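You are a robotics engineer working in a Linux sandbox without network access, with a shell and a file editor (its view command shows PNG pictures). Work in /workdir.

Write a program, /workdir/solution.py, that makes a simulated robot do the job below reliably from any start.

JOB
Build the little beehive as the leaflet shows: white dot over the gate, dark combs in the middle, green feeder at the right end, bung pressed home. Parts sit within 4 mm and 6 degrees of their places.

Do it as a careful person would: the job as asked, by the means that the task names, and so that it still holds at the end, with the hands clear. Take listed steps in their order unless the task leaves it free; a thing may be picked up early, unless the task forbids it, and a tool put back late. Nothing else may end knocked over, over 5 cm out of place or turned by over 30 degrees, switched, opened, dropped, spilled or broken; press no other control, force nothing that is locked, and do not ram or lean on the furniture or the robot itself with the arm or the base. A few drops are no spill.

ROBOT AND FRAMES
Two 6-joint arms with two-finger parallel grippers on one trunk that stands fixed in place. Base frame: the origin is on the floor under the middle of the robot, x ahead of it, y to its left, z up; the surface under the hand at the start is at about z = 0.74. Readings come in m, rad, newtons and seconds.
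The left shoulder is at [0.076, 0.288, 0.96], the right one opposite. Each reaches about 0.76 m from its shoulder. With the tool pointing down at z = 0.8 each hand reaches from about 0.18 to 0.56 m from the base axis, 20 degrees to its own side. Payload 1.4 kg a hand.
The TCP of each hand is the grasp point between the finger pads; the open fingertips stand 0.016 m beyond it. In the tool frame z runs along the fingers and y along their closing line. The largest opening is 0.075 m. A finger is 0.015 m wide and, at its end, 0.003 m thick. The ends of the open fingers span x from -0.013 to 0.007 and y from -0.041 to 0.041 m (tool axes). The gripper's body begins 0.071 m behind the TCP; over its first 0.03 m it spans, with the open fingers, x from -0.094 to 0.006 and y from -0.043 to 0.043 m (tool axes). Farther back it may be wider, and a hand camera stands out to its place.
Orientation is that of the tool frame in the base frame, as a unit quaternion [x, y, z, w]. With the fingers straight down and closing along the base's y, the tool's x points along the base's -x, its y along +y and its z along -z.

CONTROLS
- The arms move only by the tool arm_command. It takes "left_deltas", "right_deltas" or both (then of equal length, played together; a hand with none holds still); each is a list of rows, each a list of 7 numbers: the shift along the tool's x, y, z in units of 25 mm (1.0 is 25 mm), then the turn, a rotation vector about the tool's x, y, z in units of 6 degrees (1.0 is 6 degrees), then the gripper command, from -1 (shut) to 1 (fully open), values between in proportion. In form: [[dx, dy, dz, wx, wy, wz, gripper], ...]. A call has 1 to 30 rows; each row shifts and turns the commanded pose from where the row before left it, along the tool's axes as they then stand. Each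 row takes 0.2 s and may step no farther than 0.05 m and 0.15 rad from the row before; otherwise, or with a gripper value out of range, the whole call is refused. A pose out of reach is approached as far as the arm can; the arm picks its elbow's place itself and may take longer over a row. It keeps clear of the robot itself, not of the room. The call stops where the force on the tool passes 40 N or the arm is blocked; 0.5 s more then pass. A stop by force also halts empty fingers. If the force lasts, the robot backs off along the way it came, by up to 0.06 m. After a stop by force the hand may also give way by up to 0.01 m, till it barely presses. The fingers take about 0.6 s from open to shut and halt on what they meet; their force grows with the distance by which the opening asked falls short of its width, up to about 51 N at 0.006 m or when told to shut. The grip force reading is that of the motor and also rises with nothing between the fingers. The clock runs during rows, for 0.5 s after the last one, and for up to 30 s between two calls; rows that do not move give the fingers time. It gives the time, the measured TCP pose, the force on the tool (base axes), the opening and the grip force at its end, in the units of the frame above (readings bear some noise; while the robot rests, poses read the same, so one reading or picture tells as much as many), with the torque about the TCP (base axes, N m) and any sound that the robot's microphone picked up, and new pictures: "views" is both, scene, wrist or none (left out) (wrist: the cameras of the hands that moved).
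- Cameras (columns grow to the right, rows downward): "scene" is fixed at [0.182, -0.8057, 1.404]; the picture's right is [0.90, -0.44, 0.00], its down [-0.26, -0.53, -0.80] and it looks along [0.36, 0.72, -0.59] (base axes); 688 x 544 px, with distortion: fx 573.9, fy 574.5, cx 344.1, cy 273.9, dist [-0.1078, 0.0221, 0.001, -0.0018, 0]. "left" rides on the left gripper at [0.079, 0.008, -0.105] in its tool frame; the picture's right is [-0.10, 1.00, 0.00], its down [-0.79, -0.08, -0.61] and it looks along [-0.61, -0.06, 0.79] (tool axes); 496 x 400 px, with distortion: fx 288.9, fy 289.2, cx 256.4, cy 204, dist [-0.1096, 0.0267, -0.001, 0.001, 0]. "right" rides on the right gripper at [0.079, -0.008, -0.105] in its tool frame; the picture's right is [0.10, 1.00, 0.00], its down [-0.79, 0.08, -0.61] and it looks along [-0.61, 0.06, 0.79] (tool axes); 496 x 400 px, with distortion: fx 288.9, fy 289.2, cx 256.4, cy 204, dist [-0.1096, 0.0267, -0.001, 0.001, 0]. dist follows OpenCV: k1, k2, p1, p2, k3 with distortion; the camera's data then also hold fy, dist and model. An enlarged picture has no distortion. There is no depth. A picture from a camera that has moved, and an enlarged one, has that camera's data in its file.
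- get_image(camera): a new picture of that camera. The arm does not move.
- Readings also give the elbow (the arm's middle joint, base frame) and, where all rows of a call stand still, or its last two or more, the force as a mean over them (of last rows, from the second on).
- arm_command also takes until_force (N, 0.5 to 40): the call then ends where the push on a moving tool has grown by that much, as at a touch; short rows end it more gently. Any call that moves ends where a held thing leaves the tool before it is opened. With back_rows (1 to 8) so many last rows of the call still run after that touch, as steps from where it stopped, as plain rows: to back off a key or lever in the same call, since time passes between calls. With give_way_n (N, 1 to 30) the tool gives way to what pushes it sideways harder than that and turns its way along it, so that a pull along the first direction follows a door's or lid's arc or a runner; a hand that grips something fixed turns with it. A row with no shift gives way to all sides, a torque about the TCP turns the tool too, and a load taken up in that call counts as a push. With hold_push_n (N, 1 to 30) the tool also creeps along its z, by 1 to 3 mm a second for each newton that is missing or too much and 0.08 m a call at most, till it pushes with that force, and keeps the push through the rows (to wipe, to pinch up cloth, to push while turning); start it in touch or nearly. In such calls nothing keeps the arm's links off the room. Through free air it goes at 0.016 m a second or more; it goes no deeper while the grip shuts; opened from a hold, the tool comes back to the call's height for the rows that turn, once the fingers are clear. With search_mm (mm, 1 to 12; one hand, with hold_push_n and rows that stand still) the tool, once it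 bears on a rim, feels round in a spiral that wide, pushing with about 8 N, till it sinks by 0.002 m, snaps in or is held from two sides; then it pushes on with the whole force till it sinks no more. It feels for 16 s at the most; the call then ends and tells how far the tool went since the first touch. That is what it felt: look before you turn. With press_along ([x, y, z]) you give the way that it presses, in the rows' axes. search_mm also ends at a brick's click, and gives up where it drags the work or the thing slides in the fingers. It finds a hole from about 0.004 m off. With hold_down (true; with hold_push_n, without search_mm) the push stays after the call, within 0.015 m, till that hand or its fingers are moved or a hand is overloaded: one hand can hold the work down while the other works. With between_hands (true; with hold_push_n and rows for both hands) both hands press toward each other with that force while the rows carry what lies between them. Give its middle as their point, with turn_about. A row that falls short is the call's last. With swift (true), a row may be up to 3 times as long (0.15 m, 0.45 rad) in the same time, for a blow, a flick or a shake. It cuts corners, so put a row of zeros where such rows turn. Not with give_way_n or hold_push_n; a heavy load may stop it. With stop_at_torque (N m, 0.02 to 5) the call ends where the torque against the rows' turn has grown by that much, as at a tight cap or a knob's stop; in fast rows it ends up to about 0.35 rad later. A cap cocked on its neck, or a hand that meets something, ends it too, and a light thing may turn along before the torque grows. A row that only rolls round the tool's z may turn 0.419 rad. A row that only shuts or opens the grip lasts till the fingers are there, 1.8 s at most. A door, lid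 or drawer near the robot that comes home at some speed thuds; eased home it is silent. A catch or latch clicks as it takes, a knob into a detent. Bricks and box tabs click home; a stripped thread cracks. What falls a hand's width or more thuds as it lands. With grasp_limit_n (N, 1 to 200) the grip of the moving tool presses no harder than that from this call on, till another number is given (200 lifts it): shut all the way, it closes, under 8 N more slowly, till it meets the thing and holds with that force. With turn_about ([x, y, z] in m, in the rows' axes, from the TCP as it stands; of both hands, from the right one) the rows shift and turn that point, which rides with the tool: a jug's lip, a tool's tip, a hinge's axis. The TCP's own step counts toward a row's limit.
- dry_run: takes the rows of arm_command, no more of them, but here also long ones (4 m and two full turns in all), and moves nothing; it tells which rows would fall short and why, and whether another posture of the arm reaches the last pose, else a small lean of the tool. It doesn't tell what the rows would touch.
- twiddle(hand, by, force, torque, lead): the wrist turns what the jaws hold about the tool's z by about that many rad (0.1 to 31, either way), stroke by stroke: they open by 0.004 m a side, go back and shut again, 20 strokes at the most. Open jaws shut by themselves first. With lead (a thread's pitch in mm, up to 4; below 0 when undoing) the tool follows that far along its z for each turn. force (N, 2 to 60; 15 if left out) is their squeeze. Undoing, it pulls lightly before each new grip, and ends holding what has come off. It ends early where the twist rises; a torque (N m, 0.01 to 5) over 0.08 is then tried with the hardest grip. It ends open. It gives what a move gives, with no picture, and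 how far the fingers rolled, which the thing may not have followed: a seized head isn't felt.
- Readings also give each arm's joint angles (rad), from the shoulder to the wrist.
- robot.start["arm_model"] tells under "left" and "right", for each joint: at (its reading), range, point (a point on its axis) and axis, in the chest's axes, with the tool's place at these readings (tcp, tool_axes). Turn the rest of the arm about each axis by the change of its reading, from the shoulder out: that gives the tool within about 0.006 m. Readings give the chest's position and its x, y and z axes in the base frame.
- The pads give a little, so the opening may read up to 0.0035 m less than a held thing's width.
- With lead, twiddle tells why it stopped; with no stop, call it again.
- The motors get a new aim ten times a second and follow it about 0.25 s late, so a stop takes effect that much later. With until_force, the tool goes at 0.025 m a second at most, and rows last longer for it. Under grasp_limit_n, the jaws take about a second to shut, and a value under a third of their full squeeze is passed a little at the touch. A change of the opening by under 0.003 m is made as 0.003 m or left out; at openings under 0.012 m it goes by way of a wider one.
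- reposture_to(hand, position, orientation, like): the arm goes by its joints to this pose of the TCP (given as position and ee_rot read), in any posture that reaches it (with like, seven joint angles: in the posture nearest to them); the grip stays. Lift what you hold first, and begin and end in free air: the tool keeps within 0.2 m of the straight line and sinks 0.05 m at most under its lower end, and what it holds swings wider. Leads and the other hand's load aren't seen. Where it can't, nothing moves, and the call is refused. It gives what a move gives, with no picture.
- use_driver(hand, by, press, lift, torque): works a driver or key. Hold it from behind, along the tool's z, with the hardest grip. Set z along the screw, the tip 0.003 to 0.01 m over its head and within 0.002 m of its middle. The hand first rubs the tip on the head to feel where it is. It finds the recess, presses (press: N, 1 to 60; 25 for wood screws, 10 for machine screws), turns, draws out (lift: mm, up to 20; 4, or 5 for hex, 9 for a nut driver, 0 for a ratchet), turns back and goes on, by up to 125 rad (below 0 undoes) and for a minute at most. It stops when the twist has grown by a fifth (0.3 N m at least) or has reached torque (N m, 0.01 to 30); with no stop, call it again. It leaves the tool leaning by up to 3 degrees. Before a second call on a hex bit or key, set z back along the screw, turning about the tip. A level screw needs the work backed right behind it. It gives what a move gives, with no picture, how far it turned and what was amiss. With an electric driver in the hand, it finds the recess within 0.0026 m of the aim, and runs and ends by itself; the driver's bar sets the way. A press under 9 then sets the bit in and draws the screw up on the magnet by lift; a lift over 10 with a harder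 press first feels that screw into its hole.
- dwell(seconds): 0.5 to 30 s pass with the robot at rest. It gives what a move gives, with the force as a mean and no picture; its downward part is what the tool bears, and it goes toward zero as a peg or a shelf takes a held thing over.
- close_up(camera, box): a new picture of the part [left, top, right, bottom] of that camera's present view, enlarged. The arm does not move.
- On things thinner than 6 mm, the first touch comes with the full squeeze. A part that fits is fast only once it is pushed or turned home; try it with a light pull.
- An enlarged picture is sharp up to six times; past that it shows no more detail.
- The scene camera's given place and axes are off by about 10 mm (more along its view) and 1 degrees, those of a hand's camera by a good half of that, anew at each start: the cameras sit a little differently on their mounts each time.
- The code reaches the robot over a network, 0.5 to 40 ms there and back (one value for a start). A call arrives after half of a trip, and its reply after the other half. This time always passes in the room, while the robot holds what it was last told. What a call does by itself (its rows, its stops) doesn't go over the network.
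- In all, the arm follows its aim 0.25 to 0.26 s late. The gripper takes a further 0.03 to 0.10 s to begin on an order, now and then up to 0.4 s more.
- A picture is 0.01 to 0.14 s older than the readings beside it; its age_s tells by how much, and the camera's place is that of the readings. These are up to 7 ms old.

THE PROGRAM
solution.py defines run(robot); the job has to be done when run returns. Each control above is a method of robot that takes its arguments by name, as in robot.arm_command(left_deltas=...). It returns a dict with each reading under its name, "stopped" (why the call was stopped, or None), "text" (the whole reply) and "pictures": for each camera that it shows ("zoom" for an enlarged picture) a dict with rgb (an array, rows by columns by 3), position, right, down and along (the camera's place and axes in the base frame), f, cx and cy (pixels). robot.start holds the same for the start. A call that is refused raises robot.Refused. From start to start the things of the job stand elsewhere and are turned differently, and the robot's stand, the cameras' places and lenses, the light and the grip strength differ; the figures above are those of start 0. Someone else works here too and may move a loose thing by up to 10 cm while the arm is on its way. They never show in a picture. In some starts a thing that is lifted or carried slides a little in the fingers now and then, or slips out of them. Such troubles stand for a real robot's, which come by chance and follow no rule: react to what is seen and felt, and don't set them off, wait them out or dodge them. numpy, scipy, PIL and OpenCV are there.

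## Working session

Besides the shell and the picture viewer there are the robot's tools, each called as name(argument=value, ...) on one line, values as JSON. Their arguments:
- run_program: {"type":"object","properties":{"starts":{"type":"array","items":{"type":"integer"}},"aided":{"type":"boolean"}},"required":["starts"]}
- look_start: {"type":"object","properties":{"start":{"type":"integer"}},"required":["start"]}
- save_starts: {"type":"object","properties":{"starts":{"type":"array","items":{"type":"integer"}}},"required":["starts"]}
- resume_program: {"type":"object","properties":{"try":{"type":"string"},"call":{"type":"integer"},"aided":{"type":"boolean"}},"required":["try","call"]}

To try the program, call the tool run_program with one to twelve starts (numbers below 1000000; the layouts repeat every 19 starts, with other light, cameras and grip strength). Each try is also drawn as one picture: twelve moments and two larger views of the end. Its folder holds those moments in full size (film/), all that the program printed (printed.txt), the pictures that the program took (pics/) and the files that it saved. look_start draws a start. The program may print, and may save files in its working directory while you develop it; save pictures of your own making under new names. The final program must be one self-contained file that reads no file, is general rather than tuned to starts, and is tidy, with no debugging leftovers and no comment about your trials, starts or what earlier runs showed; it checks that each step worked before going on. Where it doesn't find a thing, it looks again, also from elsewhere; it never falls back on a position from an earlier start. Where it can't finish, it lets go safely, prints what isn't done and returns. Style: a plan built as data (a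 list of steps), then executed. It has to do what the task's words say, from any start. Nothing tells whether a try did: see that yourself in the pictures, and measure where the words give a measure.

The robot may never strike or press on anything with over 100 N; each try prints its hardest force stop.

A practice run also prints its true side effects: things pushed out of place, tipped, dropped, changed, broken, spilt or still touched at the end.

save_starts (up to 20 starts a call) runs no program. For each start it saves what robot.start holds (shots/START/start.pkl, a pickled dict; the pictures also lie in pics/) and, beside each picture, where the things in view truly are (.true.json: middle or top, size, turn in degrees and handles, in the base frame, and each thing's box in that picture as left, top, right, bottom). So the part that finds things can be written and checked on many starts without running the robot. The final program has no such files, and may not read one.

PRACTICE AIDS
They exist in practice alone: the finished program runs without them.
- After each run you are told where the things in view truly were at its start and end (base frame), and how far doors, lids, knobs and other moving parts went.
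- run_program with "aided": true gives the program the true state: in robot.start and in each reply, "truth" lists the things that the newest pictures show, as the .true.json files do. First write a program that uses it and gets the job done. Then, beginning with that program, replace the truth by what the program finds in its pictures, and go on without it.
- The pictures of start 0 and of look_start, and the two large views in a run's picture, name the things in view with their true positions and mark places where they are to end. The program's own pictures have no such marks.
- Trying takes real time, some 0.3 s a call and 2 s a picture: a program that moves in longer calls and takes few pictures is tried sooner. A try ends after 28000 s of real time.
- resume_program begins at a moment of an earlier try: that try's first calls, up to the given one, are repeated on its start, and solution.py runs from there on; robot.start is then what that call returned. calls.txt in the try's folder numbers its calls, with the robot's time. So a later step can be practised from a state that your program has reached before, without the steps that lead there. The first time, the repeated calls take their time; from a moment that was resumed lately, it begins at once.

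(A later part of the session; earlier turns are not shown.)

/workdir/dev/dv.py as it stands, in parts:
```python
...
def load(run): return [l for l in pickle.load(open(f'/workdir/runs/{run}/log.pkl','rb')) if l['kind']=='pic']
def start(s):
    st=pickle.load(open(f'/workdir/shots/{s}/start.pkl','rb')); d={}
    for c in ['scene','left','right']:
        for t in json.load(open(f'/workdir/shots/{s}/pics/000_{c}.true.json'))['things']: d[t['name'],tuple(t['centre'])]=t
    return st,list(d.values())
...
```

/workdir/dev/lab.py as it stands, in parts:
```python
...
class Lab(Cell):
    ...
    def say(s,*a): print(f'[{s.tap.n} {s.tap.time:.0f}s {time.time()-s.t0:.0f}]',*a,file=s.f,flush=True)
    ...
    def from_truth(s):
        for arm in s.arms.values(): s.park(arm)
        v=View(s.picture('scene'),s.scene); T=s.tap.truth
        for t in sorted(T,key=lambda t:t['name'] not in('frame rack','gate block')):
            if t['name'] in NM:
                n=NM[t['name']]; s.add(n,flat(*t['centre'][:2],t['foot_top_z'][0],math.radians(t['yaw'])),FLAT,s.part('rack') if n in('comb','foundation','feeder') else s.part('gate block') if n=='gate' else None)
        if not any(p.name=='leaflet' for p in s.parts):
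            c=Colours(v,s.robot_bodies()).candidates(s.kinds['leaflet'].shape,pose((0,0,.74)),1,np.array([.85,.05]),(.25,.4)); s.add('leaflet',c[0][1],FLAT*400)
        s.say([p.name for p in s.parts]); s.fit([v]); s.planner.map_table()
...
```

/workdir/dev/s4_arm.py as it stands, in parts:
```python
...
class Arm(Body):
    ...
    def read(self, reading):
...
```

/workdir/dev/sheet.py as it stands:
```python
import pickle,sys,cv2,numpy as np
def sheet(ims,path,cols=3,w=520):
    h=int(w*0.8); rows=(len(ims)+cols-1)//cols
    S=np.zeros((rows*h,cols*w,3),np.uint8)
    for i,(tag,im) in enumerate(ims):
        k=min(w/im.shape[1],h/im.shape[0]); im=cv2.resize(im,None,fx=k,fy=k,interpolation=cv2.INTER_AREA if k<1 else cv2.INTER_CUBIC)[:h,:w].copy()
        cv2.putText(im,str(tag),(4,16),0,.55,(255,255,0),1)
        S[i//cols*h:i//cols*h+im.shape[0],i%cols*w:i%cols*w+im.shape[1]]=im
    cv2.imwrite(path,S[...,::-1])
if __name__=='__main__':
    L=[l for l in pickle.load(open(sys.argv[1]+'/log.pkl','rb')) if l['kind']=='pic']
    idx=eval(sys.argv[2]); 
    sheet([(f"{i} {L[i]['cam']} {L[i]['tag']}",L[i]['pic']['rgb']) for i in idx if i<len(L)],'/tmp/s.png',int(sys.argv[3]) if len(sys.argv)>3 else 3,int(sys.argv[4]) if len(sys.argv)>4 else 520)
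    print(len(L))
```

```bash
cd /workdir/runs; ls 010_start2/pics 010_start11/pics; cd ../dev; python3 -c "
import cv2,glob
from sheet import sheet
sheet([(f,cv2.imread(f)[...,::-1]) for f in sorted(glob.glob('/workdir/runs/010*/pics/*scene.png'))],'/tmp/s.png',2,688)"
```

```text
010_start11/pics:
000_left.json
000_left.png
000_right.json
000_right.png
000_scene.json
000_scene.png
008_scene.json
008_scene.png

010_start2/pics:
000_left.json
000_left.png
000_right.json
000_right.png
000_scene.json
000_scene.png
007_scene.json
007_scene.png
```

View /tmp/s.png

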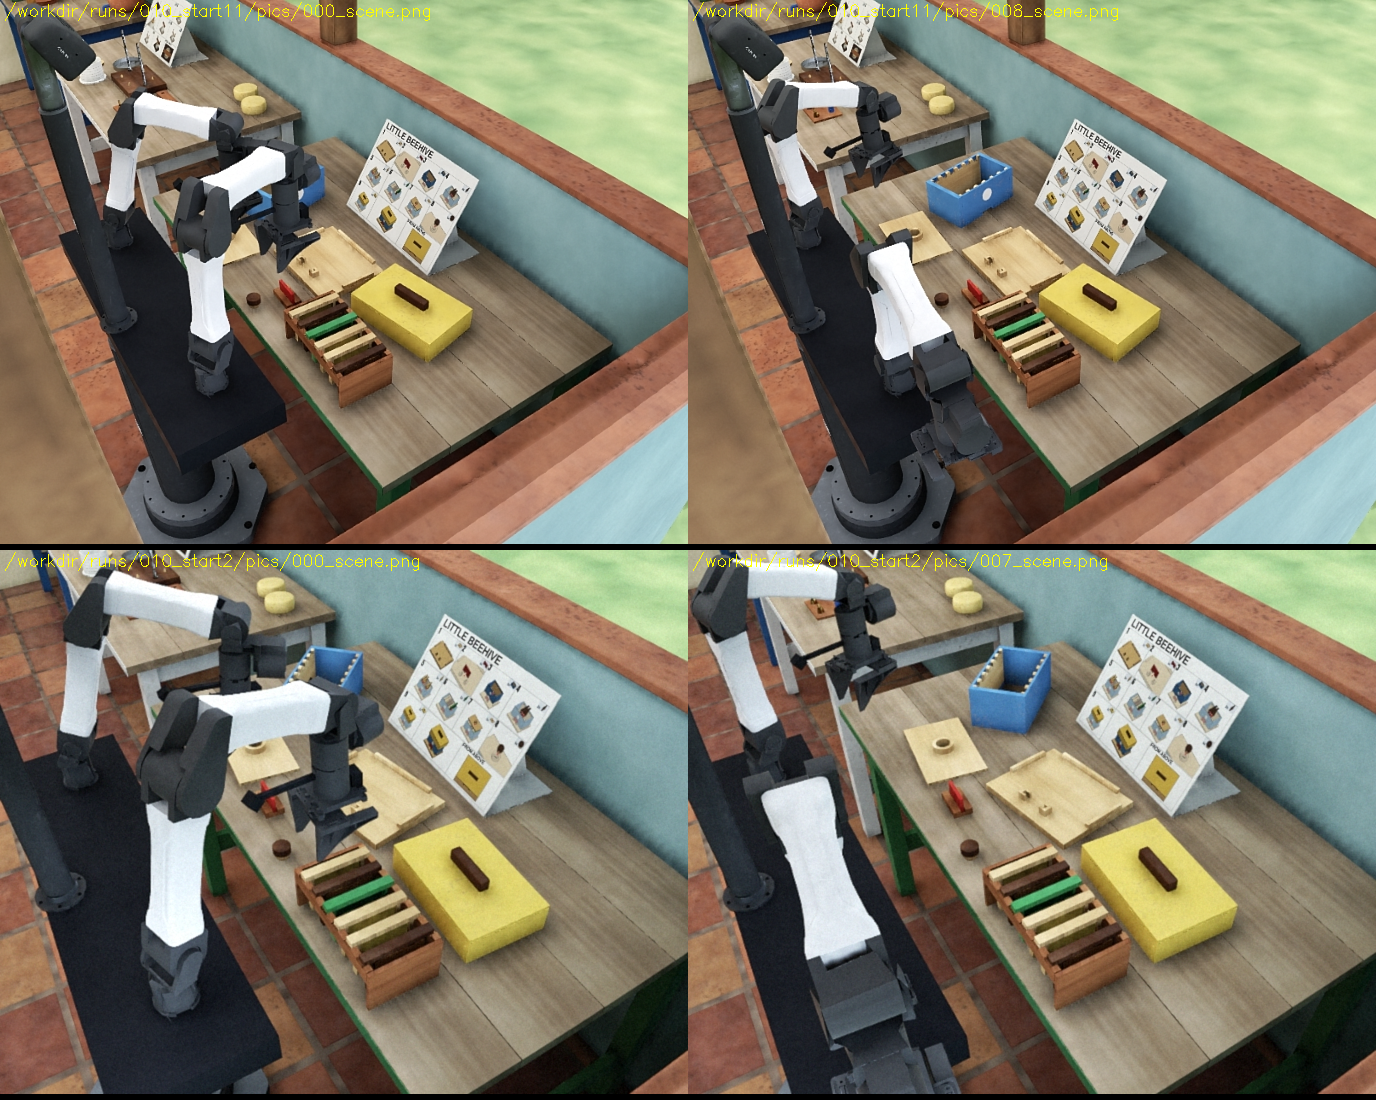

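```bash
cd /workdir/dev; python3 - <<'E'
s=open('lab.py').read()
s=s.replace("T=s.tap.truth\n","T=list(s.tap.truth); have={t['name'] for t in T}; T+=[t for t in s.tap.start['truth'] if t['name'] not in have]\n        s.say([t['name'] for t in T])\n")
open('lab.py','w').write(s)
E
python3 - <<'E'
import pickle
for r in ('010_start2','010_start11'):
    st,log=pickle.load(open(f'/workdir/runs/{r}/log.pkl','rb'))
    print([t['name'] for t in st['truth']]); print([t['name'] for t in log[-1][2]['truth']]); print(log[-1][2]['truth'][0])
E
```

```text
['hive floor', 'entrance gate', 'hive box', 'foundation frame', 'foundation frame', 'comb frame', 'comb frame', 'foundation frame', 'frame feeder', 'crown board', 'hive roof', 'cork bung', 'frame rack', 'gate block']
['hive floor', 'entrance gate', 'hive box', 'foundation frame', 'foundation frame', 'comb frame', 'comb frame', 'foundation frame', 'frame feeder', 'crown board', 'hive roof', 'cork bung', 'gate block']
{'name': 'hive floor', 'centre': [0.616, 0.057, 0.758], 'size': [0.262, 0.206, 0.036], 'yaw': -80.0, 'tilt': 0, 'foot_top_z': [0.74, 0.776]}
['hive floor', 'entrance gate', 'hive box', 'foundation frame', 'foundation frame', 'comb frame', 'comb frame', 'foundation frame', 'frame feeder', 'crown board', 'hive roof', 'cork bung', 'frame rack', 'gate block']
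['hive floor', 'entrance gate', 'hive box', 'foundation frame', 'foundation frame', 'comb frame', 'comb frame', 'foundation frame', 'frame feeder', 'crown board', 'hive roof', 'cork bung', 'frame rack']
{'name': 'hive floor', 'centre': [0.55, 0.019, 0.758], 'size': [0.262, 0.206, 0.036], 'yaw': -89.0, 'tilt': 0, 'foot_top_z': [0.74, 0.776]}
```

run_program(starts=[2,11], aided=true)

```text
start 2: the program ran to its end; ended at 577 s after 346 calls; force stops 0; side effects: hv feeder is still touched; picture: runs/011_start2/film.png
truly, at the start (base frame, m): hive floor middle [0.616, 0.057, 0.758], turned -80.0 degrees; entrance gate middle [0.412, 0.152, 0.765], turned -94.0 degrees; hive box middle [0.713, 0.446, 0.795], turned -137.0 degrees; foundation frame middle [0.404, -0.167, 0.797], turned -91.0 degrees; foundation frame middle [0.402, -0.29, 0.797], turned -91.0 degrees; comb frame middle [0.404, -0.208, 0.797], turned -91.0 degrees; comb frame middle [0.401, -0.372, 0.797], turned -91.0 degrees; foundation frame middle [0.402, -0.331, 0.797], turned -91.0 degrees; frame feeder middle [0.403, -0.249, 0.797], turned -91.0 degrees; crown board middle [0.471, 0.355, 0.752], turned -98.0 degrees; hive roof middle [0.619, -0.284, 0.785], turned -94.0 degrees; cork bung middle [0.368, -0.006, 0.755], turned -134.0 degrees; frame rack middle [0.403, -0.27, 0.789], turned -91.0 degrees; gate block middle [0.412, 0.152, 0.748], turned -94.0 degrees
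truly, at the end (base frame, m): hive floor middle [0.544, 0.002, 0.758], turned 163.0 degrees; entrance gate middle [0.564, 0.067, 0.778], turned -18.0 degrees; hive box middle [0.539, -0.015, 0.813], turned 163.0 degrees; foundation frame middle [0.62, -0.04, 0.817], turned -17.0 degrees; foundation frame middle [0.588, -0.031, 0.817], turned -17.0 degrees; comb frame middle [0.555, -0.02, 0.817], turned -17.0 degrees; comb frame middle [0.523, -0.01, 0.817], turned -17.0 degrees; foundation frame middle [0.49, 0.0, 0.817], turned -17.0 degrees; frame feeder middle [0.452, 0.017, 0.893], turned -17.0 degrees; crown board middle [0.471, 0.355, 0.752], turned -98.0 degrees; hive roof middle [0.619, -0.284, 0.785], turned -94.0 degrees; cork bung middle [0.368, -0.006, 0.755], turned -134.0 degrees; gate block middle [0.409, 0.153, 0.748], turned -94.0 degrees; frame rack middle [0.409, -0.271, 0.789], turned -90.0 degrees

start 11: the program ran to its end; ended at 542 s after 301 calls; force stops 0; side effects: hv new2 is still touched; picture: runs/011_start11/film.png
truly, at the start (base frame, m): hive floor middle [0.55, 0.019, 0.758], turned -89.0 degrees; entrance gate middle [0.382, -0.042, 0.765], turned -91.0 degrees; hive box middle [0.599, 0.364, 0.795], turned 15.0 degrees; foundation frame middle [0.377, -0.199, 0.797], turned -92.0 degrees; foundation frame middle [0.373, -0.322, 0.797], turned -92.0 degrees; comb frame middle [0.375, -0.24, 0.797], turned -92.0 degrees; comb frame middle [0.37, -0.404, 0.797], turned -92.0 degrees; foundation frame middle [0.371, -0.363, 0.797], turned -92.0 degrees; frame feeder middle [0.374, -0.281, 0.797], turned -92.0 degrees; crown board middle [0.363, 0.295, 0.752], turned -94.0 degrees; hive roof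 middle [0.607, -0.288, 0.785], turned -78.0 degrees; cork bung middle [0.297, -0.013, 0.755], turned 93.0 degrees; frame rack middle [0.373, -0.302, 0.789], turned -92.0 degrees; gate block middle [0.382, -0.042, 0.748], turned -91.0 degrees
truly, at the end (base frame, m): hive floor middle [0.523, 0.002, 0.758], turned -92.0 degrees; entrance gate middle [0.456, 0.005, 0.778], turned -92.0 degrees; hive box middle [0.54, 0.002, 0.813], turned -92.0 degrees; foundation frame middle [0.543, 0.087, 0.817], turned -92.0 degrees; foundation frame middle [0.541, 0.053, 0.817], turned -92.0 degrees; comb frame middle [0.54, 0.019, 0.817], turned -92.0 degrees; comb frame middle [0.538, -0.015, 0.817], turned -92.0 degrees; foundation frame middle [0.544, -0.047, 0.873], turned -94.0 degrees; frame feeder middle [0.376, -0.281, 0.797], turned -92.0 degrees; crown board middle [0.363, 0.295, 0.752], turned -94.0 degrees; hive roof middle [0.607, -0.288, 0.785], turned -78.0 degrees; cork bung middle [0.297, -0.013, 0.755], turned 93.0 degrees; gate block middle [0.385, -0.042, 0.748], turned -91.0 degrees; leaflet middle [0.851, 0.027, 0.873], turned -91.0 degrees; frame rack middle [0.376, -0.301, 0.789], turned -92.0 degrees
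```

```bash
cd /workdir/runs; cut -c1-230 011_start2/log.txt | head -230
```

```text
[4 21s 15] ['hive floor', 'entrance gate', 'hive box', 'foundation frame', 'foundation frame', 'comb frame', 'comb frame', 'foundation frame', 'frame feeder', 'crown board', 'hive roof', 'cork bung', 'gate block', 'frame rack']
[4 21s 16] ['gate block', 'rack', 'floor', 'gate', 'box', 'foundation', 'foundation', 'comb', 'comb', 'foundation', 'feeder', 'crown board', 'roof', 'bung', 'leaflet']
[4 21s 16]   o0 gat:1.0/12 rac:0.8/82 flo:0.8/57 box:0.7/68 fou:1.0/25 fou:0.9/27 com:0.5/17 com:0.5/16 fou:0.9/25 fee:0.5/16 cro:0.8/38 roo:1.0/83 lea:0.7/43 scen[ 5.7  6.8 19.5 -0.5 -0.3  0.9] leaf[ 25.6 -25.7  -4.4  -1.8  -0.8 
[6 26s 23]   o1 flo:1.0/56 box:0.8/115 cro:1.0/68 lea:1.0/36 left[ 3.1 -2.6  8.4  0.9  6.2 -2. ] leaf[ 0.1  2.8  3.9  1.   0.5 -0.3] 
[8 32s 28]   o2 gat:0.9/11 rac:0.9/43 flo:0.8/82 gat:1.0/10 box:0.9/34 fou:0.9/21 cro:1.0/27 roo:1.0/34 lea:0.9/56 left[-2.6  1.6  1.1 -0.2 -0.  -0.1] 
[10 37s 32]   o3 rac:0.9/55 flo:0.9/50 fou:1.0/33 fou:0.2/12 com:0.3/16 fee:0.8/14 roo:0.9/40 lea:0.9/30 left[ 0.5 -2.4  1.   0.1 -0.1  0.1] BAD comb
[10 37s 32]   o4 rac:0.9/54 flo:0.9/50 fou:1.0/33 fou:0.2/12 fee:0.9/14 roo:0.9/40 lea:0.9/30 left[ 0.5 -2.4  0.9  0.1 -0.   0.1] 
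[15 58s 45]   o5 rac:0.9/54 flo:0.9/15 fou:0.9/29 com:0.6/17 com:0.4/29 fou:0.9/16 fee:0.8/24 roo:1.0/85 lea:0.9/45 righ[-1.  -1.1  0.9  0.6  0.3  1.8] 
[17 63s 50]   o6 gat:0.9/21 rac:1.0/52 flo:0.8/71 gat:0.7/10 box:0.7/34 fou:0.9/48 fou:1.0/10 com:0.7/17 fee:0.9/14 cro:0.9/28 roo:1.0/66 lea:0.9/41 
[19 68s 54]   o7 gat:0.9/24 flo:0.9/84 gat:0.9/13 box:0.7/51 cro:0.9/44 bun:0.8/12 lea:1.0/27 
[22 84s 94] site (547,4,740,163)
[22 84s 94] ROUTE floor (616,57,741,-80) l25[ 34 -68]>(547,4,740,163) 0.3
[26 125s 118]   o8 rac:0.9/43 flo:1.0/277 fou:1.0/32 cro:1.0/23 roo:1.0/100 lea:0.4/91 
[31 131s 125] at grasp [ 0.4 -0.  -1.1 -0.1 -0.2 -0.4]
[32 133s 127] gap 0.02
[35 134s 131]   o10 rac:1.0/30 flo:1.0/335 fou:0.9/21 cro:1.0/29 roo:0.9/81 lea:0.4/93 floo[ 0.3 -3.4 -4.9 -3.5 -0.4  0.7] 
[38 144s 147]   o12 gat:0.8/27 rac:0.9/81 flo:1.0/370 fou:1.0/82 com:0.5/35 cro:1.0/33 roo:0.7/75 bun:0.8/21 lea:0.0/26 left[-3.7 -0.1 -1.4 -0.4 -0.   0.3] BAD leaflet
[38 144s 147]   o14 gat:0.8/27 rac:0.9/81 flo:1.0/370 fou:1.0/82 com:0.5/35 cro:1.0/33 roo:0.7/75 bun:0.8/21 left[-3.7 -0.1 -1.4 -0.4 -0.   0.3] 
[46 153s 161]   o16 gat:1.0/38 rac:0.9/111 flo:1.0/303 gat:0.8/10 fou:0.9/111 com:0.4/62 fee:0.6/27 cro:1.0/25 roo:0.9/79 bun:0.8/26 lea:0.0/14 left[ 0.4 -1.6  3.4  0.3  0.1  0.1] floo[ 1.5  0.8  1.3  0.1 -0.1 -0.2] BAD comb leafl
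[46 153s 161]   o18 gat:1.0/38 rac:0.9/114 flo:1.0/304 gat:0.8/10 fou:0.9/111 fee:0.6/27 cro:1.0/25 roo:0.9/79 bun:0.8/26 left[ 0.4 -1.7  3.3  0.3  0.2  0.1] floo[ 1.4  0.8  1.3  0.1 -0.1 -0.1] 
[46 153s 161] STEP floor True [([0.544, 0.002, 0.758], 163.0, 0, [0.74, 0.776])]
[46 153s 161] ROUTE gate (412,152,746,-94) l25[0 0]>(564,66,757,-17) 0.3
[49 160s 167]   o20 gat:0.9/164 rac:1.0/10 flo:1.0/160 gat:0.8/77 cro:1.0/113 roo:0.8/18 bun:1.0/14 
[51 163s 170] at grasp [ 0.4  1.   0.2  0.2 -0.4  0.3]
[52 164s 171] gap 0.007
[55 166s 174]   o22 gat:0.9/134 flo:1.0/140 gat:0.8/75 cro:1.0/118 roo:0.9/19 gate[-0.1 -2.5 -0.  -0.  -0.   0.1] gate[-0.8 -0.6 -1.9 -0.2 -0.4  0.2] 
[58 173s 186]   o24 gat:1.0/13 rac:0.9/83 flo:1.0/259 gat:0.9/81 fou:1.0/94 com:0.4/47 fee:0.8/10 cro:1.0/27 roo:0.9/98 bun:0.8/19 lea:0.7/51 left[-1.5  2.1  0.   0.1  0.3 -0.2] 
[66 183s 196] mouth [ 1.9 -0.3 26.7  0.4  0.4  0.3] [0.8 0.9 0.8 0.6 0.5 0.5]
[68 183s 199]   o26 gat:1.0/13 rac:1.0/79 flo:1.0/240 gat:0.9/79 fou:1.0/99 com:0.4/53 fee:0.7/18 cro:1.0/23 roo:0.9/97 bun:0.8/19 lea:0.7/46 
[76 192s 207] mouth [ 1.5  0.2 26.3  0.3  0.6 -0.3] [0.8 0.8 0.8 0.6 0.5 0.5]
[77 194s 209] down [-0.2  1.1 15.7  0.1  0.1  0.1]
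[78 196s 211] pressed (0, 0) [ 1.9  0.7 15.2 -0.  -0.7  0.1]
[79 197s 213] pressed (0, 1) [ 1.7 -0.4 15.4  0.1 -0.7  0.1]
[80 199s 215] pressed (0, -1) [ 1.5  1.7  2.7  0.2 -0.2  0.1]
[82 199s 217]   o28 gat:1.0/13 rac:1.0/79 flo:1.0/253 gat:0.8/61 fou:1.0/99 com:0.4/53 fee:0.7/18 cro:1.0/18 roo:0.9/94 bun:0.8/19 lea:0.7/43 
[82 199s 217] seated? [-0.1  0.2  2.8  0.2  1.3 -0.4]
[87 203s 224]   o30 gat:1.0/16 rac:1.0/84 flo:1.0/250 gat:0.8/78 fou:1.0/98 com:0.4/54 fee:0.7/20 cro:1.0/26 roo:0.9/99 bun:0.9/20 lea:0.7/47 left[-0.3  0.4  2.6  0.2  0.1 -0.2] gate[ 1.3 -0.3 -1.6 -0.5 -1.1  0.2] 
[87 203s 224] left [ 0.2  0.1  1.6  0.   0.2 -0.3]
[87 203s 224] STEP gate True [([0.564, 0.067, 0.778], -18.0, 0, [0.759, 0.797])]
[87 203s 224] ROUTE box (713,447,740,-137) l35[ 34 -66]>(538,-16,757,163) 1.3
[91 213s 233]   o32 box:0.9/545 cro:1.0/37 left[ 4.3 -1.2 -1.3  0.1  0.2  0.2] 
[94 217s 235] at grasp [ 0.1  0.7  0.3  0.1  0.3 -0. ]
[95 218s 237] gap 0.0137
[98 221s 241]   o34 box:0.9/495 cro:1.0/24 left[-4.9 -1.5 -1.9  0.5 -1.1 -0.5] 
[102 233s 260]   o36 gat:1.0/36 rac:0.9/64 flo:0.9/97 gat:0.7/25 box:0.9/470 fou:1.0/67 com:0.5/29 cro:1.0/37 roo:0.8/62 bun:0.8/24 lea:0.6/90 left[-2.1  0.2  1.  -0.1 -0.1 -0.6] box[ 4.3  0.5 -4.   0.1 -2.9 -0.2] 
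[106 236s 266]   o38 gat:1.0/26 rac:0.9/66 flo:0.8/110 gat:0.9/16 box:0.8/505 fou:1.0/75 com:0.5/32 cro:1.0/29 roo:0.9/53 bun:0.9/29 lea:0.6/85 left[-3.7 -0.2 -1.8  0.1 -0.3 -0.1] 
[107 238s 268] mouth [ 0.3 -0.4 23.  -0.2 -0.1  0.1] [0.5 0.5 0.5 0.1 0.1 0.1]
[109 238s 270]   o40 gat:1.0/26 rac:0.8/67 flo:0.9/105 gat:0.9/23 box:0.8/511 fou:1.0/75 com:0.5/32 cro:0.9/29 roo:0.9/53 bun:0.9/28 lea:0.6/83 
[109 238s 270] mouth [-0.5 -0.3 23.5 -0.1  0.   0.1] [0.1 0.3 0.2 0.1 0.1 0.1]
[110 240s 273] down [ 1.  -0.1  0.6  0.   0.1  0.1]
[111 242s 275] pressed (0, 0) [-1.   0.1  2.2  0.1  0.5  0.2]
[113 242s 277]   o42 gat:1.0/21 rac:0.8/72 flo:0.9/161 gat:0.8/21 box:0.8/442 fou:1.0/79 com:0.5/35 cro:0.9/29 roo:0.7/56 bun:0.9/23 lea:0.6/72 
[113 242s 277] seated? [ 0.2 -0.8  0.9 -0.1  0.1  0.2]
[118 246s 282]   o44 gat:1.0/20 rac:0.8/71 flo:1.0/148 gat:0.9/14 box:0.8/445 fou:1.0/79 com:0.5/35 cro:0.9/32 roo:0.8/80 bun:0.9/24 lea:0.6/81 left[ 2.5  0.6  1.9 -0.2  0.4  0.1] box[ 2.6 -1.1 -3.  -0.3 -0.5  0. ] 
[118 246s 282] left [ 0.3 -0.7  1.1 -0.1  0.   0.2]
[118 246s 282] STEP box True [([0.538, -0.015, 0.813], 163.0, 0, [0.758, 0.868])]
[118 246s 282] ROUTE comb (403,-209,749,-91) r45[0 0]>(554,-20,771,-17) 0.9
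[124 269s 298]   o46 rac:0.8/258 flo:1.0/29 box:0.6/90 fou:0.9/159 fou:1.0/210 com:0.6/159 com:0.4/19 fou:1.0/125 fee:0.5/167 roo:0.8/81 lea:1.0/34 righ[-1.5 -1.3 -0.9  0.1 -0.2  0.3] 
[125 271s 299] at grasp [ 0.2 -0.3 -1.7  0.2 -0.3 -0.3]
[126 273s 301] gap 0.017
[129 276s 306]   o48 rac:0.9/162 flo:0.9/108 box:0.6/131 fou:0.9/70 fou:0.8/36 com:0.9/275 com:0.7/12 fou:0.7/20 fee:0.7/96 roo:0.9/111 bun:0.9/16 lea:0.9/38 
[133 285s 319]   o50 rac:0.8/39 flo:1.0/87 box:0.8/304 fou:1.0/31 com:0.9/146 cro:1.0/30 roo:0.8/57 bun:0.8/22 lea:0.5/113 
[141 294s 329]   o52 rac:0.8/53 flo:1.0/119 box:0.7/386 fou:1.0/45 com:0.8/104 roo:0.7/45 bun:0.7/18 lea:0.5/59 
[145 299s 334] mouth [-0.1 -0.1 18.1 -0.3 -0.  -0.1] [0.7 1.  0.6 0.3 0.3 0.2]
[146 301s 335] down [ 1.2  0.2  0.5  0.1 -0.  -0.2]
[147 302s 337] pressed (0, 0) [ 0.8  0.  -0.6  0.1 -0.1 -0.2]
[149 302s 339]   o54 rac:0.8/57 flo:1.0/121 box:0.8/362 fou:1.0/44 com:0.6/51 roo:0.8/45 bun:0.9/17 lea:0.6/50 
[149 302s 339] seated? [-0.2  0.6 -1.3  0.1 -0.2 -0. ]
[154 307s 344]   o56 rac:0.8/57 flo:1.0/123 box:0.7/410 fou:1.0/44 com:0.7/107 roo:0.7/45 bun:0.9/17 lea:0.6/57 comb[-2.3  2.7  0.2 -0.5  1.2 -0.1] 
[154 307s 344] left [-2.3  3.  -1.2 -0.4  1.1 -0.1]
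[154 307s 344] STEP comb True [([0.554, -0.019, 0.817], -17.0, 0, [0.769, 0.866]), ([0.401, -0.372, 0.797], -91.0, 0, [0.749, 0.846])]
[154 307s 344] ROUTE comb (401,-374,749,-91) r35[  0 -14]>(522,-10,771,-17) 0.8
[158 318s 351]   o58 rac:0.8/375 box:0.7/25 fou:1.0/98 com:0.6/165 fou:0.9/169 fee:0.8/21 roo:1.0/89 lea:0.8/36 righ[ 0.9  1.8  0.3 -0.4 -0.  -0.1] 
[160 321s 354] at grasp [-0.   1.3 -0.3  0.4  0.5  0.3]
[161 322s 355] gap 0.0189
[164 325s 360]   o60 rac:0.8/217 box:0.7/27 fou:0.9/21 fou:0.9/126 com:0.9/272 fou:0.8/134 fee:0.5/50 roo:0.9/109 lea:0.9/55 
[168 337s 372]   o62 gat:0.8/17 rac:0.8/39 flo:0.9/101 box:0.8/339 fou:1.0/32 com:0.6/58 com:0.9/133 cro:0.9/24 roo:0.8/57 bun:0.8/25 lea:0.5/124 
[175 344s 380]   o64 rac:0.7/57 flo:1.0/138 box:0.7/426 fou:1.0/45 com:0.4/49 com:0.6/86 roo:0.7/44 bun:0.9/17 lea:0.6/54 
[179 349s 384] mouth [ 0.7  0.1 17.6 -0.3  0.5 -0.3] [0.7 1.  0.6 0.3 0.3 0.2]
[180 351s 385] down [ 1.5  0.1 -0.3  0.2 -0.2 -0. ]
[181 352s 387] pressed (0, 0) [ 2.   0.8 -0.   0.3 -0.3  0. ]
[183 352s 388]   o66 rac:0.7/57 flo:1.0/136 box:0.8/391 fou:1.0/45 com:0.7/40 com:0.4/52 roo:0.7/44 bun:0.9/17 lea:0.6/51 
[183 352s 388] seated? [ 0.5  0.9 -1.3  0.  -0.3 -0. ]
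[188 357s 394]   o68 rac:0.7/57 flo:1.0/136 box:0.8/489 fou:1.0/45 com:0.5/54 com:0.5/96 cro:0.9/11 roo:0.7/44 bun:0.8/17 lea:0.6/57 comb[-2.5  2.6  0.7  0.2  1.7  0.1] 
[188 357s 394] left [-2.5  3.1 -0.7  0.2  1.5  0. ]
[188 357s 394] STEP comb True [([0.554, -0.019, 0.817], -17.0, 0, [0.769, 0.866]), ([0.522, -0.009, 0.817], -17.0, 0, [0.769, 0.866])]
[188 357s 394] ROUTE foundation (404,-168,750,-91) r62[0 0]>(619,-40,771,-17) 1.9
[192 366s 400]   o70 rac:0.8/306 flo:1.0/60 box:0.9/38 fou:1.0/203 fou:0.9/120 fou:1.0/26 fee:0.5/136 roo:0.9/39 bun:0.8/21 lea:1.0/45 
[195 370s 403] at grasp [ 0.  -0.3 -0.6 -0.3  0.7 -0.1]
[196 372s 404] gap 0.017
[199 374s 409]   o72 rac:0.9/93 flo:1.0/94 box:0.7/154 fou:0.9/331 com:0.5/33 com:0.7/15 roo:1.0/45 bun:0.9/39 lea:1.0/38 
[203 385s 428]   o74 rac:0.8/39 flo:1.0/66 box:0.7/180 fou:0.9/172 com:0.6/22 com:0.6/19 cro:0.7/38 roo:0.8/58 lea:0.6/78 
[208 390s 435]   o76 rac:0.8/59 flo:1.0/80 box:0.7/97 fou:0.7/76 roo:0.7/45 lea:1.0/34 righ[-1.5  1.7  0.7 -0.1  0.1 -0.1] 
[216 399s 444] mouth [ 2.3  1.2 18.6  0.2 -0.3  0.2] [0.8 1.1 0.8 0.5 0.4 0.3]
[218 399s 445]   o78 rac:0.8/60 flo:0.9/82 box:0.8/134 fou:0.6/47 roo:0.6/41 lea:1.0/28 righ[ 1.9  0.5  1.3 -0.1  0.1  0.2] 
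[226 409s 453] mouth [-1.5 -0.6 18.6 -0.   0.5  0.2] [0.9 1.3 1.  0.7 0.5 0.5]
[227 411s 455] down [ 0.   0.4 -0.2  0.1  0.1  0.3]
[228 412s 457] pressed (0, 0) [ 1.2  0.7 -0.4  0.2 -0.1  0.3]
[230 412s 459]   o80 rac:0.8/64 flo:1.0/78 box:0.9/121 roo:0.6/32 lea:1.0/29 
[230 412s 459] seated? [ 0.1 -0.4 -1.  -0.4 -0.   0.5]
[235 417s 466]   o82 rac:0.8/64 flo:1.0/93 box:0.7/256 fou:0.6/35 com:0.6/23 com:0.7/19 roo:0.7/44 lea:1.0/40 righ[ 0.9 -2.2 -1.2  0.4 -0.2  0.3] foun[ 2.4  0.1 -0.3  0.4  0.6 -0.5] 
[235 417s 466] left [-0.8  1.5 -1.4 -0.1  0.9  0.2]
[235 417s 466] STEP foundation True [([0.62, -0.04, 0.817], -17.0, 0, [0.769, 0.866]), ([0.404, -0.291, 0.797], -92.0, 0, [0.749, 0.846]), ([0.403, -0.332, 0.797], -92.0, 0, [0.749, 0.846])]
[235 417s 466] ROUTE foundation (404,-292,749,-92) r54[0 0]>(587,-31,771,-17) 1.6
[239 428s 474]   o84 rac:0.8/336 box:0.6/12 fou:0.9/225 fou:0.8/296 fee:0.7/111 roo:0.8/94 lea:1.0/46 
[244 434s 478] at grasp [ 0.1 -0.3  0.9 -0.3  0.3 -0.1]
[245 436s 479] gap 0.017
[248 438s 484]   o86 rac:0.9/176 flo:0.9/30 box:0.7/55 fou:0.7/16 fou:0.9/309 fou:0.9/83 fee:0.9/65 roo:0.9/127 lea:0.9/65 rack[ 0.2  3.4  0.1 -0.  -0.   0.9] 
[252 450s 499]   o88 rac:0.8/41 flo:0.9/73 box:0.8/237 fou:0.5/26 fou:0.8/133 com:0.7/34 com:0.6/38 cro:0.7/35 roo:0.9/58 bun:0.6/12 lea:0.5/94 
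[258 456s 507]   o90 rac:0.8/65 flo:1.0/102 box:0.8/343 fou:0.5/47 fou:0.8/70 com:0.3/26 com:0.6/40 roo:0.7/45 bun:0.9/15 lea:0.8/42 BAD comb
[258 456s 507]   o92 rac:0.8/65 flo:1.0/102 box:0.8/347 fou:0.5/46 fou:0.9/69 com:0.6/40 roo:0.7/45 bun:0.9/15 lea:0.8/42 
[258 456s 507] mouth [-1.1  0.4 21.3 -0.3  0.1 -0.1] [0.7 1.  0.6 0.5 0.5 0.3]
[259 459s 510] down [ 2.8  2.1 11.7  0.6 -0.8 -0.1]
[260 460s 511] pressed (0, 0) [ 4.2  3.2 13.4  0.9 -1.1  0. ]
[261 462s 513] pressed (0, 1) [ 5.1  3.9 13.9  1.1 -1.3  0. ]
[262 464s 515] pressed (0, -1) [ 2.3  4.4 13.1  0.9 -1.   0.2]
[263 465s 517] pressed (1, 0) [ 4.   6.1 13.9  1.5 -1.2  0.2]
[264 467s 519] pressed (-1, 0) [ 3.4  2.6 12.5  1.2 -0.8  0.1]
[266 467s 521]   o94 rac:0.8/65 flo:1.0/99 box:0.8/196 fou:0.3/18 fou:0.9/45 com:0.2/15 roo:0.7/45 bun:0.8/13 lea:0.8/35 righ[ 0.3  1.7  1.5 -0.1  0.  -0.1] BAD foundation comb
[266 467s 521]   o96 rac:0.8/65 flo:1.0/99 box:0.8/196 fou:0.9/45 roo:0.7/45 bun:0.8/13 lea:0.8/35 righ[ 0.3  1.7  1.5 -0.1  0.  -0.1] 
[266 467s 521] seated? [ 1.7  3.9 10.9  1.2 -0.7  0.2]
[269 469s 526]   o98 rac:0.8/65 flo:1.0/101 box:0.8/161 fou:0.3/19 fou:0.9/45 com:0.1/15 roo:0.7/45 bun:0.8/13 lea:0.8/35 BAD foundation comb
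[269 469s 526]   o100 rac:0.8/65 flo:1.0/101 box:0.8/160 fou:0.9/45 roo:0.7/45 bun:0.8/13 lea:0.8/35 
[275 477s 534] mouth [ 0.3  0.5 21.4  0.4 -0.   0.2] [1.4 1.7 1.2 0.8 0.8 0.5]
[277 477s 536]   o102 rac:0.8/65 flo:1.0/99 box:0.8/345 fou:0.5/46 fou:0.9/73 com:0.3/24 com:0.6/37 roo:0.7/45 bun:0.8/15 lea:0.8/38 BAD comb
[277 477s 537]   o104 rac:0.8/65 flo:1.0/99 box:0.8/346 fou:0.5/45 fou:0.9/73 com:0.6/37 roo:0.7/45 bun:0.8/15 lea:0.8/38 
[280 481s 545] mouth [ 0.7  0.4 19.1 -0.1  0.1  0.2] [0.9 1.4 1.  0.8 0.6 0.3]
[281 483s 552] down [ 0.6 -0.6  0.6 -0.1 -0.2 -0.1]
[282 484s 556] pressed (0, 0) [ 1.5  0.1  0.4  0.1 -0.3 -0.1]
[284 484s 559]   o106 rac:0.8/65 flo:1.0/99 box:0.8/191 fou:1.0/19 com:0.2/11 roo:0.7/45 bun:0.8/13 lea:0.8/24 
[284 484s 559] seated? [ 1.   1.  -0.6  0.1 -0.2 -0.3]
[289 489s 566]   o108 rac:0.8/65 flo:1.0/104 box:0.8/372 fou:0.8/49 fou:0.9/36 com:0.4/42 com:0.7/45 roo:0.7/45 bun:0.8/14 lea:0.7/47 righ[ 1.6 -1.3 -1.2 -0.  -0.1  0.1] foun[ 2.  -0.6 -0.5 -0.1 -0.8  0.1] 
[289 489s 566] left [ 2.3  0.8 -1.2 -0.1 -1.1 -0.1]
[289 489s 566] STEP foundation True [([0.62, -0.04, 0.817], -17.0, 0, [0.769, 0.866]), ([0.588, -0.031, 0.817], -17.0, 0, [0.769, 0.866]), ([0.407, -0.332, 0.797], -91.0, 0, [0.749, 0.846])]
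[289 489s 566] ROUTE foundation (407,-333,749,-91) r35[0 0]>(489,-1,772,-17) 0.5
[293 500s 574]   o110 rac:0.8/451 box:0.6/38 fou:0.9/261 fee:0.6/79 roo:1.0/122 lea:0.8/36 
[296 505s 577] at grasp [-1.2  0.4 -0.3  0.2 -0.1 -0.3]
[297 506s 578] gap 0.017
[300 509s 583]   o112 rac:0.9/307 flo:1.0/17 box:0.6/41 fou:0.8/10 fou:1.0/343 fee:0.7/88 roo:0.9/116 lea:0.9/60 
[304 520s 596]   o114 gat:0.9/46 rac:0.8/46 flo:0.9/102 box:0.8/328 fou:1.0/55 fou:0.9/36 com:0.3/53 com:0.4/40 fou:0.8/114 cro:0.9/48 roo:0.8/55 bun:0.9/25 lea:0.6/109 righ[-1.5  2.   0.4  0.1  0.2  0. ] BAD comb
[304 520s 596]   o116 gat:0.9/46 rac:0.8/46 flo:0.9/102 box:0.8/329 fou:1.0/55 fou:0.9/36 com:0.4/40 fou:0.7/117 cro:0.9/48 roo:0.8/55 bun:0.9/25 lea:0.6/109 righ[-1.5  2.   0.4  0.1  0.2  0. ] 
[312 529s 607]   o118 rac:0.8/68 flo:1.0/134 box:0.8/444 fou:1.0/50 fou:1.0/55 com:0.4/79 com:0.3/48 fou:0.8/59 cro:1.0/11 roo:0.7/45 bun:0.7/15 lea:0.5/51 BAD comb
[312 529s 607]   o120 rac:0.8/68 flo:1.0/134 box:0.8/449 fou:1.0/50 fou:1.0/55 com:0.4/79 fou:0.8/59 cro:1.0/11 roo:0.7/45 bun:0.7/15 lea:0.5/51 
[314 532s 612] mouth [ 0.5 -0.4 18.6  0.1  0.  -0. ] [0.5 0.9 0.5 0.3 0.2 0.2]
[315 534s 615] down [-0.8  0.1  9.6  0.2 -0.1  0. ]
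[316 535s 616] pressed (0, 0) [ 0.1  2.1  2.   0.3 -0.2  0.1]
[318 535s 619]   o122 rac:0.8/68 flo:1.0/135 box:0.8/419 fou:1.0/50 fou:1.0/33 com:0.4/72 com:0.4/28 fou:0.8/44 roo:0.7/45 bun:0.8/15 lea:0.5/47 righ[ 2.  -0.6 -0.4 -0.   0.1  0.3] foun[ 0.3 -2.8  0.2 -1.7 -0.2 -0.2] BAD comb
[318 535s 619]   o124 rac:0.7/68 flo:1.0/135 box:0.8/423 fou:1.0/50 fou:1.0/33 com:0.4/72 fou:0.8/44 roo:0.7/45 bun:0.8/15 lea:0.5/47 righ[ 2.  -0.6 -0.4 -0.1  0.1  0.3] foun[ 0.2 -2.7  0.2 -1.7 -0.1 -0.2] 
[318 535s 619] seated? [ 0.6 -2.3  1.1 -1.5 -0.1 -0.3]
[323 541s 626]   o126 rac:0.8/68 flo:1.0/135 box:0.8/418 fou:0.9/65 fou:1.0/70 com:0.4/80 com:0.3/51 fou:0.8/33 cro:1.0/36 roo:0.7/45 bun:0.8/15 lea:0.5/55 foun[ 1.1  1.6 -2.2  0.9 -0.6  0. ] BAD comb
[323 541s 626]   o128 rac:0.8/68 flo:1.0/135 box:0.8/416 fou:0.9/65 fou:1.0/70 com:0.4/79 fou:0.8/32 cro:1.0/36 roo:0.7/45 bun:0.8/15 lea:0.5/55 foun[ 1.3  1.4 -2.1  0.8 -0.8  0. ] 
[323 541s 626] left [ 1.4 -1.2 -0.8 -0.6 -0.7 -0.4]
[323 541s 626] STEP foundation True [([0.62, -0.04, 0.817], -17.0, 0, [0.769, 0.866]), ([0.588, -0.031, 0.817], -17.0, 0, [0.769, 0.866]), ([0.49, 0.0, 0.817], -17.0, 0, [0.769, 0.866])]
[323 541s 626] ROUTE feeder (409,-251,750,-90) r25[0 0]>(457,9,771,-17) 0.4
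[327 549s 633]   o130 rac:0.9/436 box:0.5/71 fou:0.8/11 com:0.5/13 fee:0.6/236 roo:0.9/141 lea:0.9/30 
[330 554s 636] at grasp [ 0.8 -0.2 -0.2 -0.  -0.5  0.2]
[331 555s 637] gap 0.017
[334 558s 642]   o132 rac:0.9/310 flo:0.9/87 box:0.7/112 fou:0.9/11 com:0.5/15 fee:0.6/282 roo:0.8/151 lea:0.9/43 feed[ 1.4 -1.2 -1.1 -0.4 -1.4 -0.3] 
[338 569s 654]   o134 gat:1.0/49 rac:0.8/47 flo:0.9/101 box:0.9/305 fou:1.0/57 fou:0.9/49 com:0.4/57 com:0.4/40 fou:0.8/34 fee:0.5/166 cro:0.9/53 roo:0.8/55 bun:0.8/25 lea:0.5/104 righ[-1.7  1.5  0.5 -0.1  0.  -0.2] 
[346 577s 664]   o136 gat:1.0/48 rac:0.8/53 flo:1.0/111 box:0.8/314 fou:1.0/39 fou:1.0/38 com:0.4/63 com:0.5/42 fou:0.6/43 fee:0.1/125 cro:0.9/62 roo:0.7/47 bun:0.9/28 lea:0.4/82 righ[-3.4  1.8 -0.9 -0.2 -0.2 -0. ] BAD comb feeder
[346 577s 664]   o138 gat:1.0/49 rac:0.8/53 flo:1.0/111 box:0.8/316 fou:1.0/39 fou:1.0/38 com:0.5/44 fou:0.6/43 cro:0.9/64 roo:0.7/47 bun:0.9/28 lea:0.4/82 righ[-3.5  1.8 -0.8 -0.2 -0.2 -0. ] 
[346 577s 665]   o140 gat:1.0/46 rac:0.8/53 flo:1.0/111 box:0.9/292 fou:1.0/39 fou:1.0/38 com:0.5/41 fou:0.6/43 fee:0.2/124 cro:0.9/58 roo:0.7/47 bun:0.9/28 lea:0.4/82 feed[ -5.5 -43.9   4.4 -19.2   3.2   0.3] BAD feeder
[346 577s 665]   o142 gat:1.0/48 rac:0.8/53 flo:1.0/111 box:0.8/317 fou:1.0/39 fou:1.0/38 com:0.5/41 fou:0.6/43 cro:0.9/64 roo:0.7/47 bun:0.9/28 lea:0.4/82 
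[346 577s 665] Traceback (most recent call last):
  File "solution.py", line 10, in run
    c.advance(step)
    ~~~~~~~~~^^^^^^
  File "/workdir/dev/s7_cell.py", line 314, in advance
    return self.seat(part, step, support, min(places, key=lambda place: gap(support.T @ place, move[1])[1]))
           ~~~~~~~~~^^^^^^^^^^^^^^^^^^^^^^^^^^^^^^^^^^^^^^^^^^^^^^^^^^^^^^^^^^^^^^^^^^^^^^^^^^^^^^^^^^^^^^^^
  File "/workdir/dev/s7_cell.py", line 257, in seat
    self.look(arm, part, support)
    ~~~~~~~~~^^^^^^^^^^^^^^^^^^^^
  File "/workdir/dev/s7_cell.py", line 122, in look
    raise Mishap(f"the {lost[0].name} is not where it was")
s4_arm.Mishap: the feeder is not where it was

[346 577s 665] robot calls took 586
```

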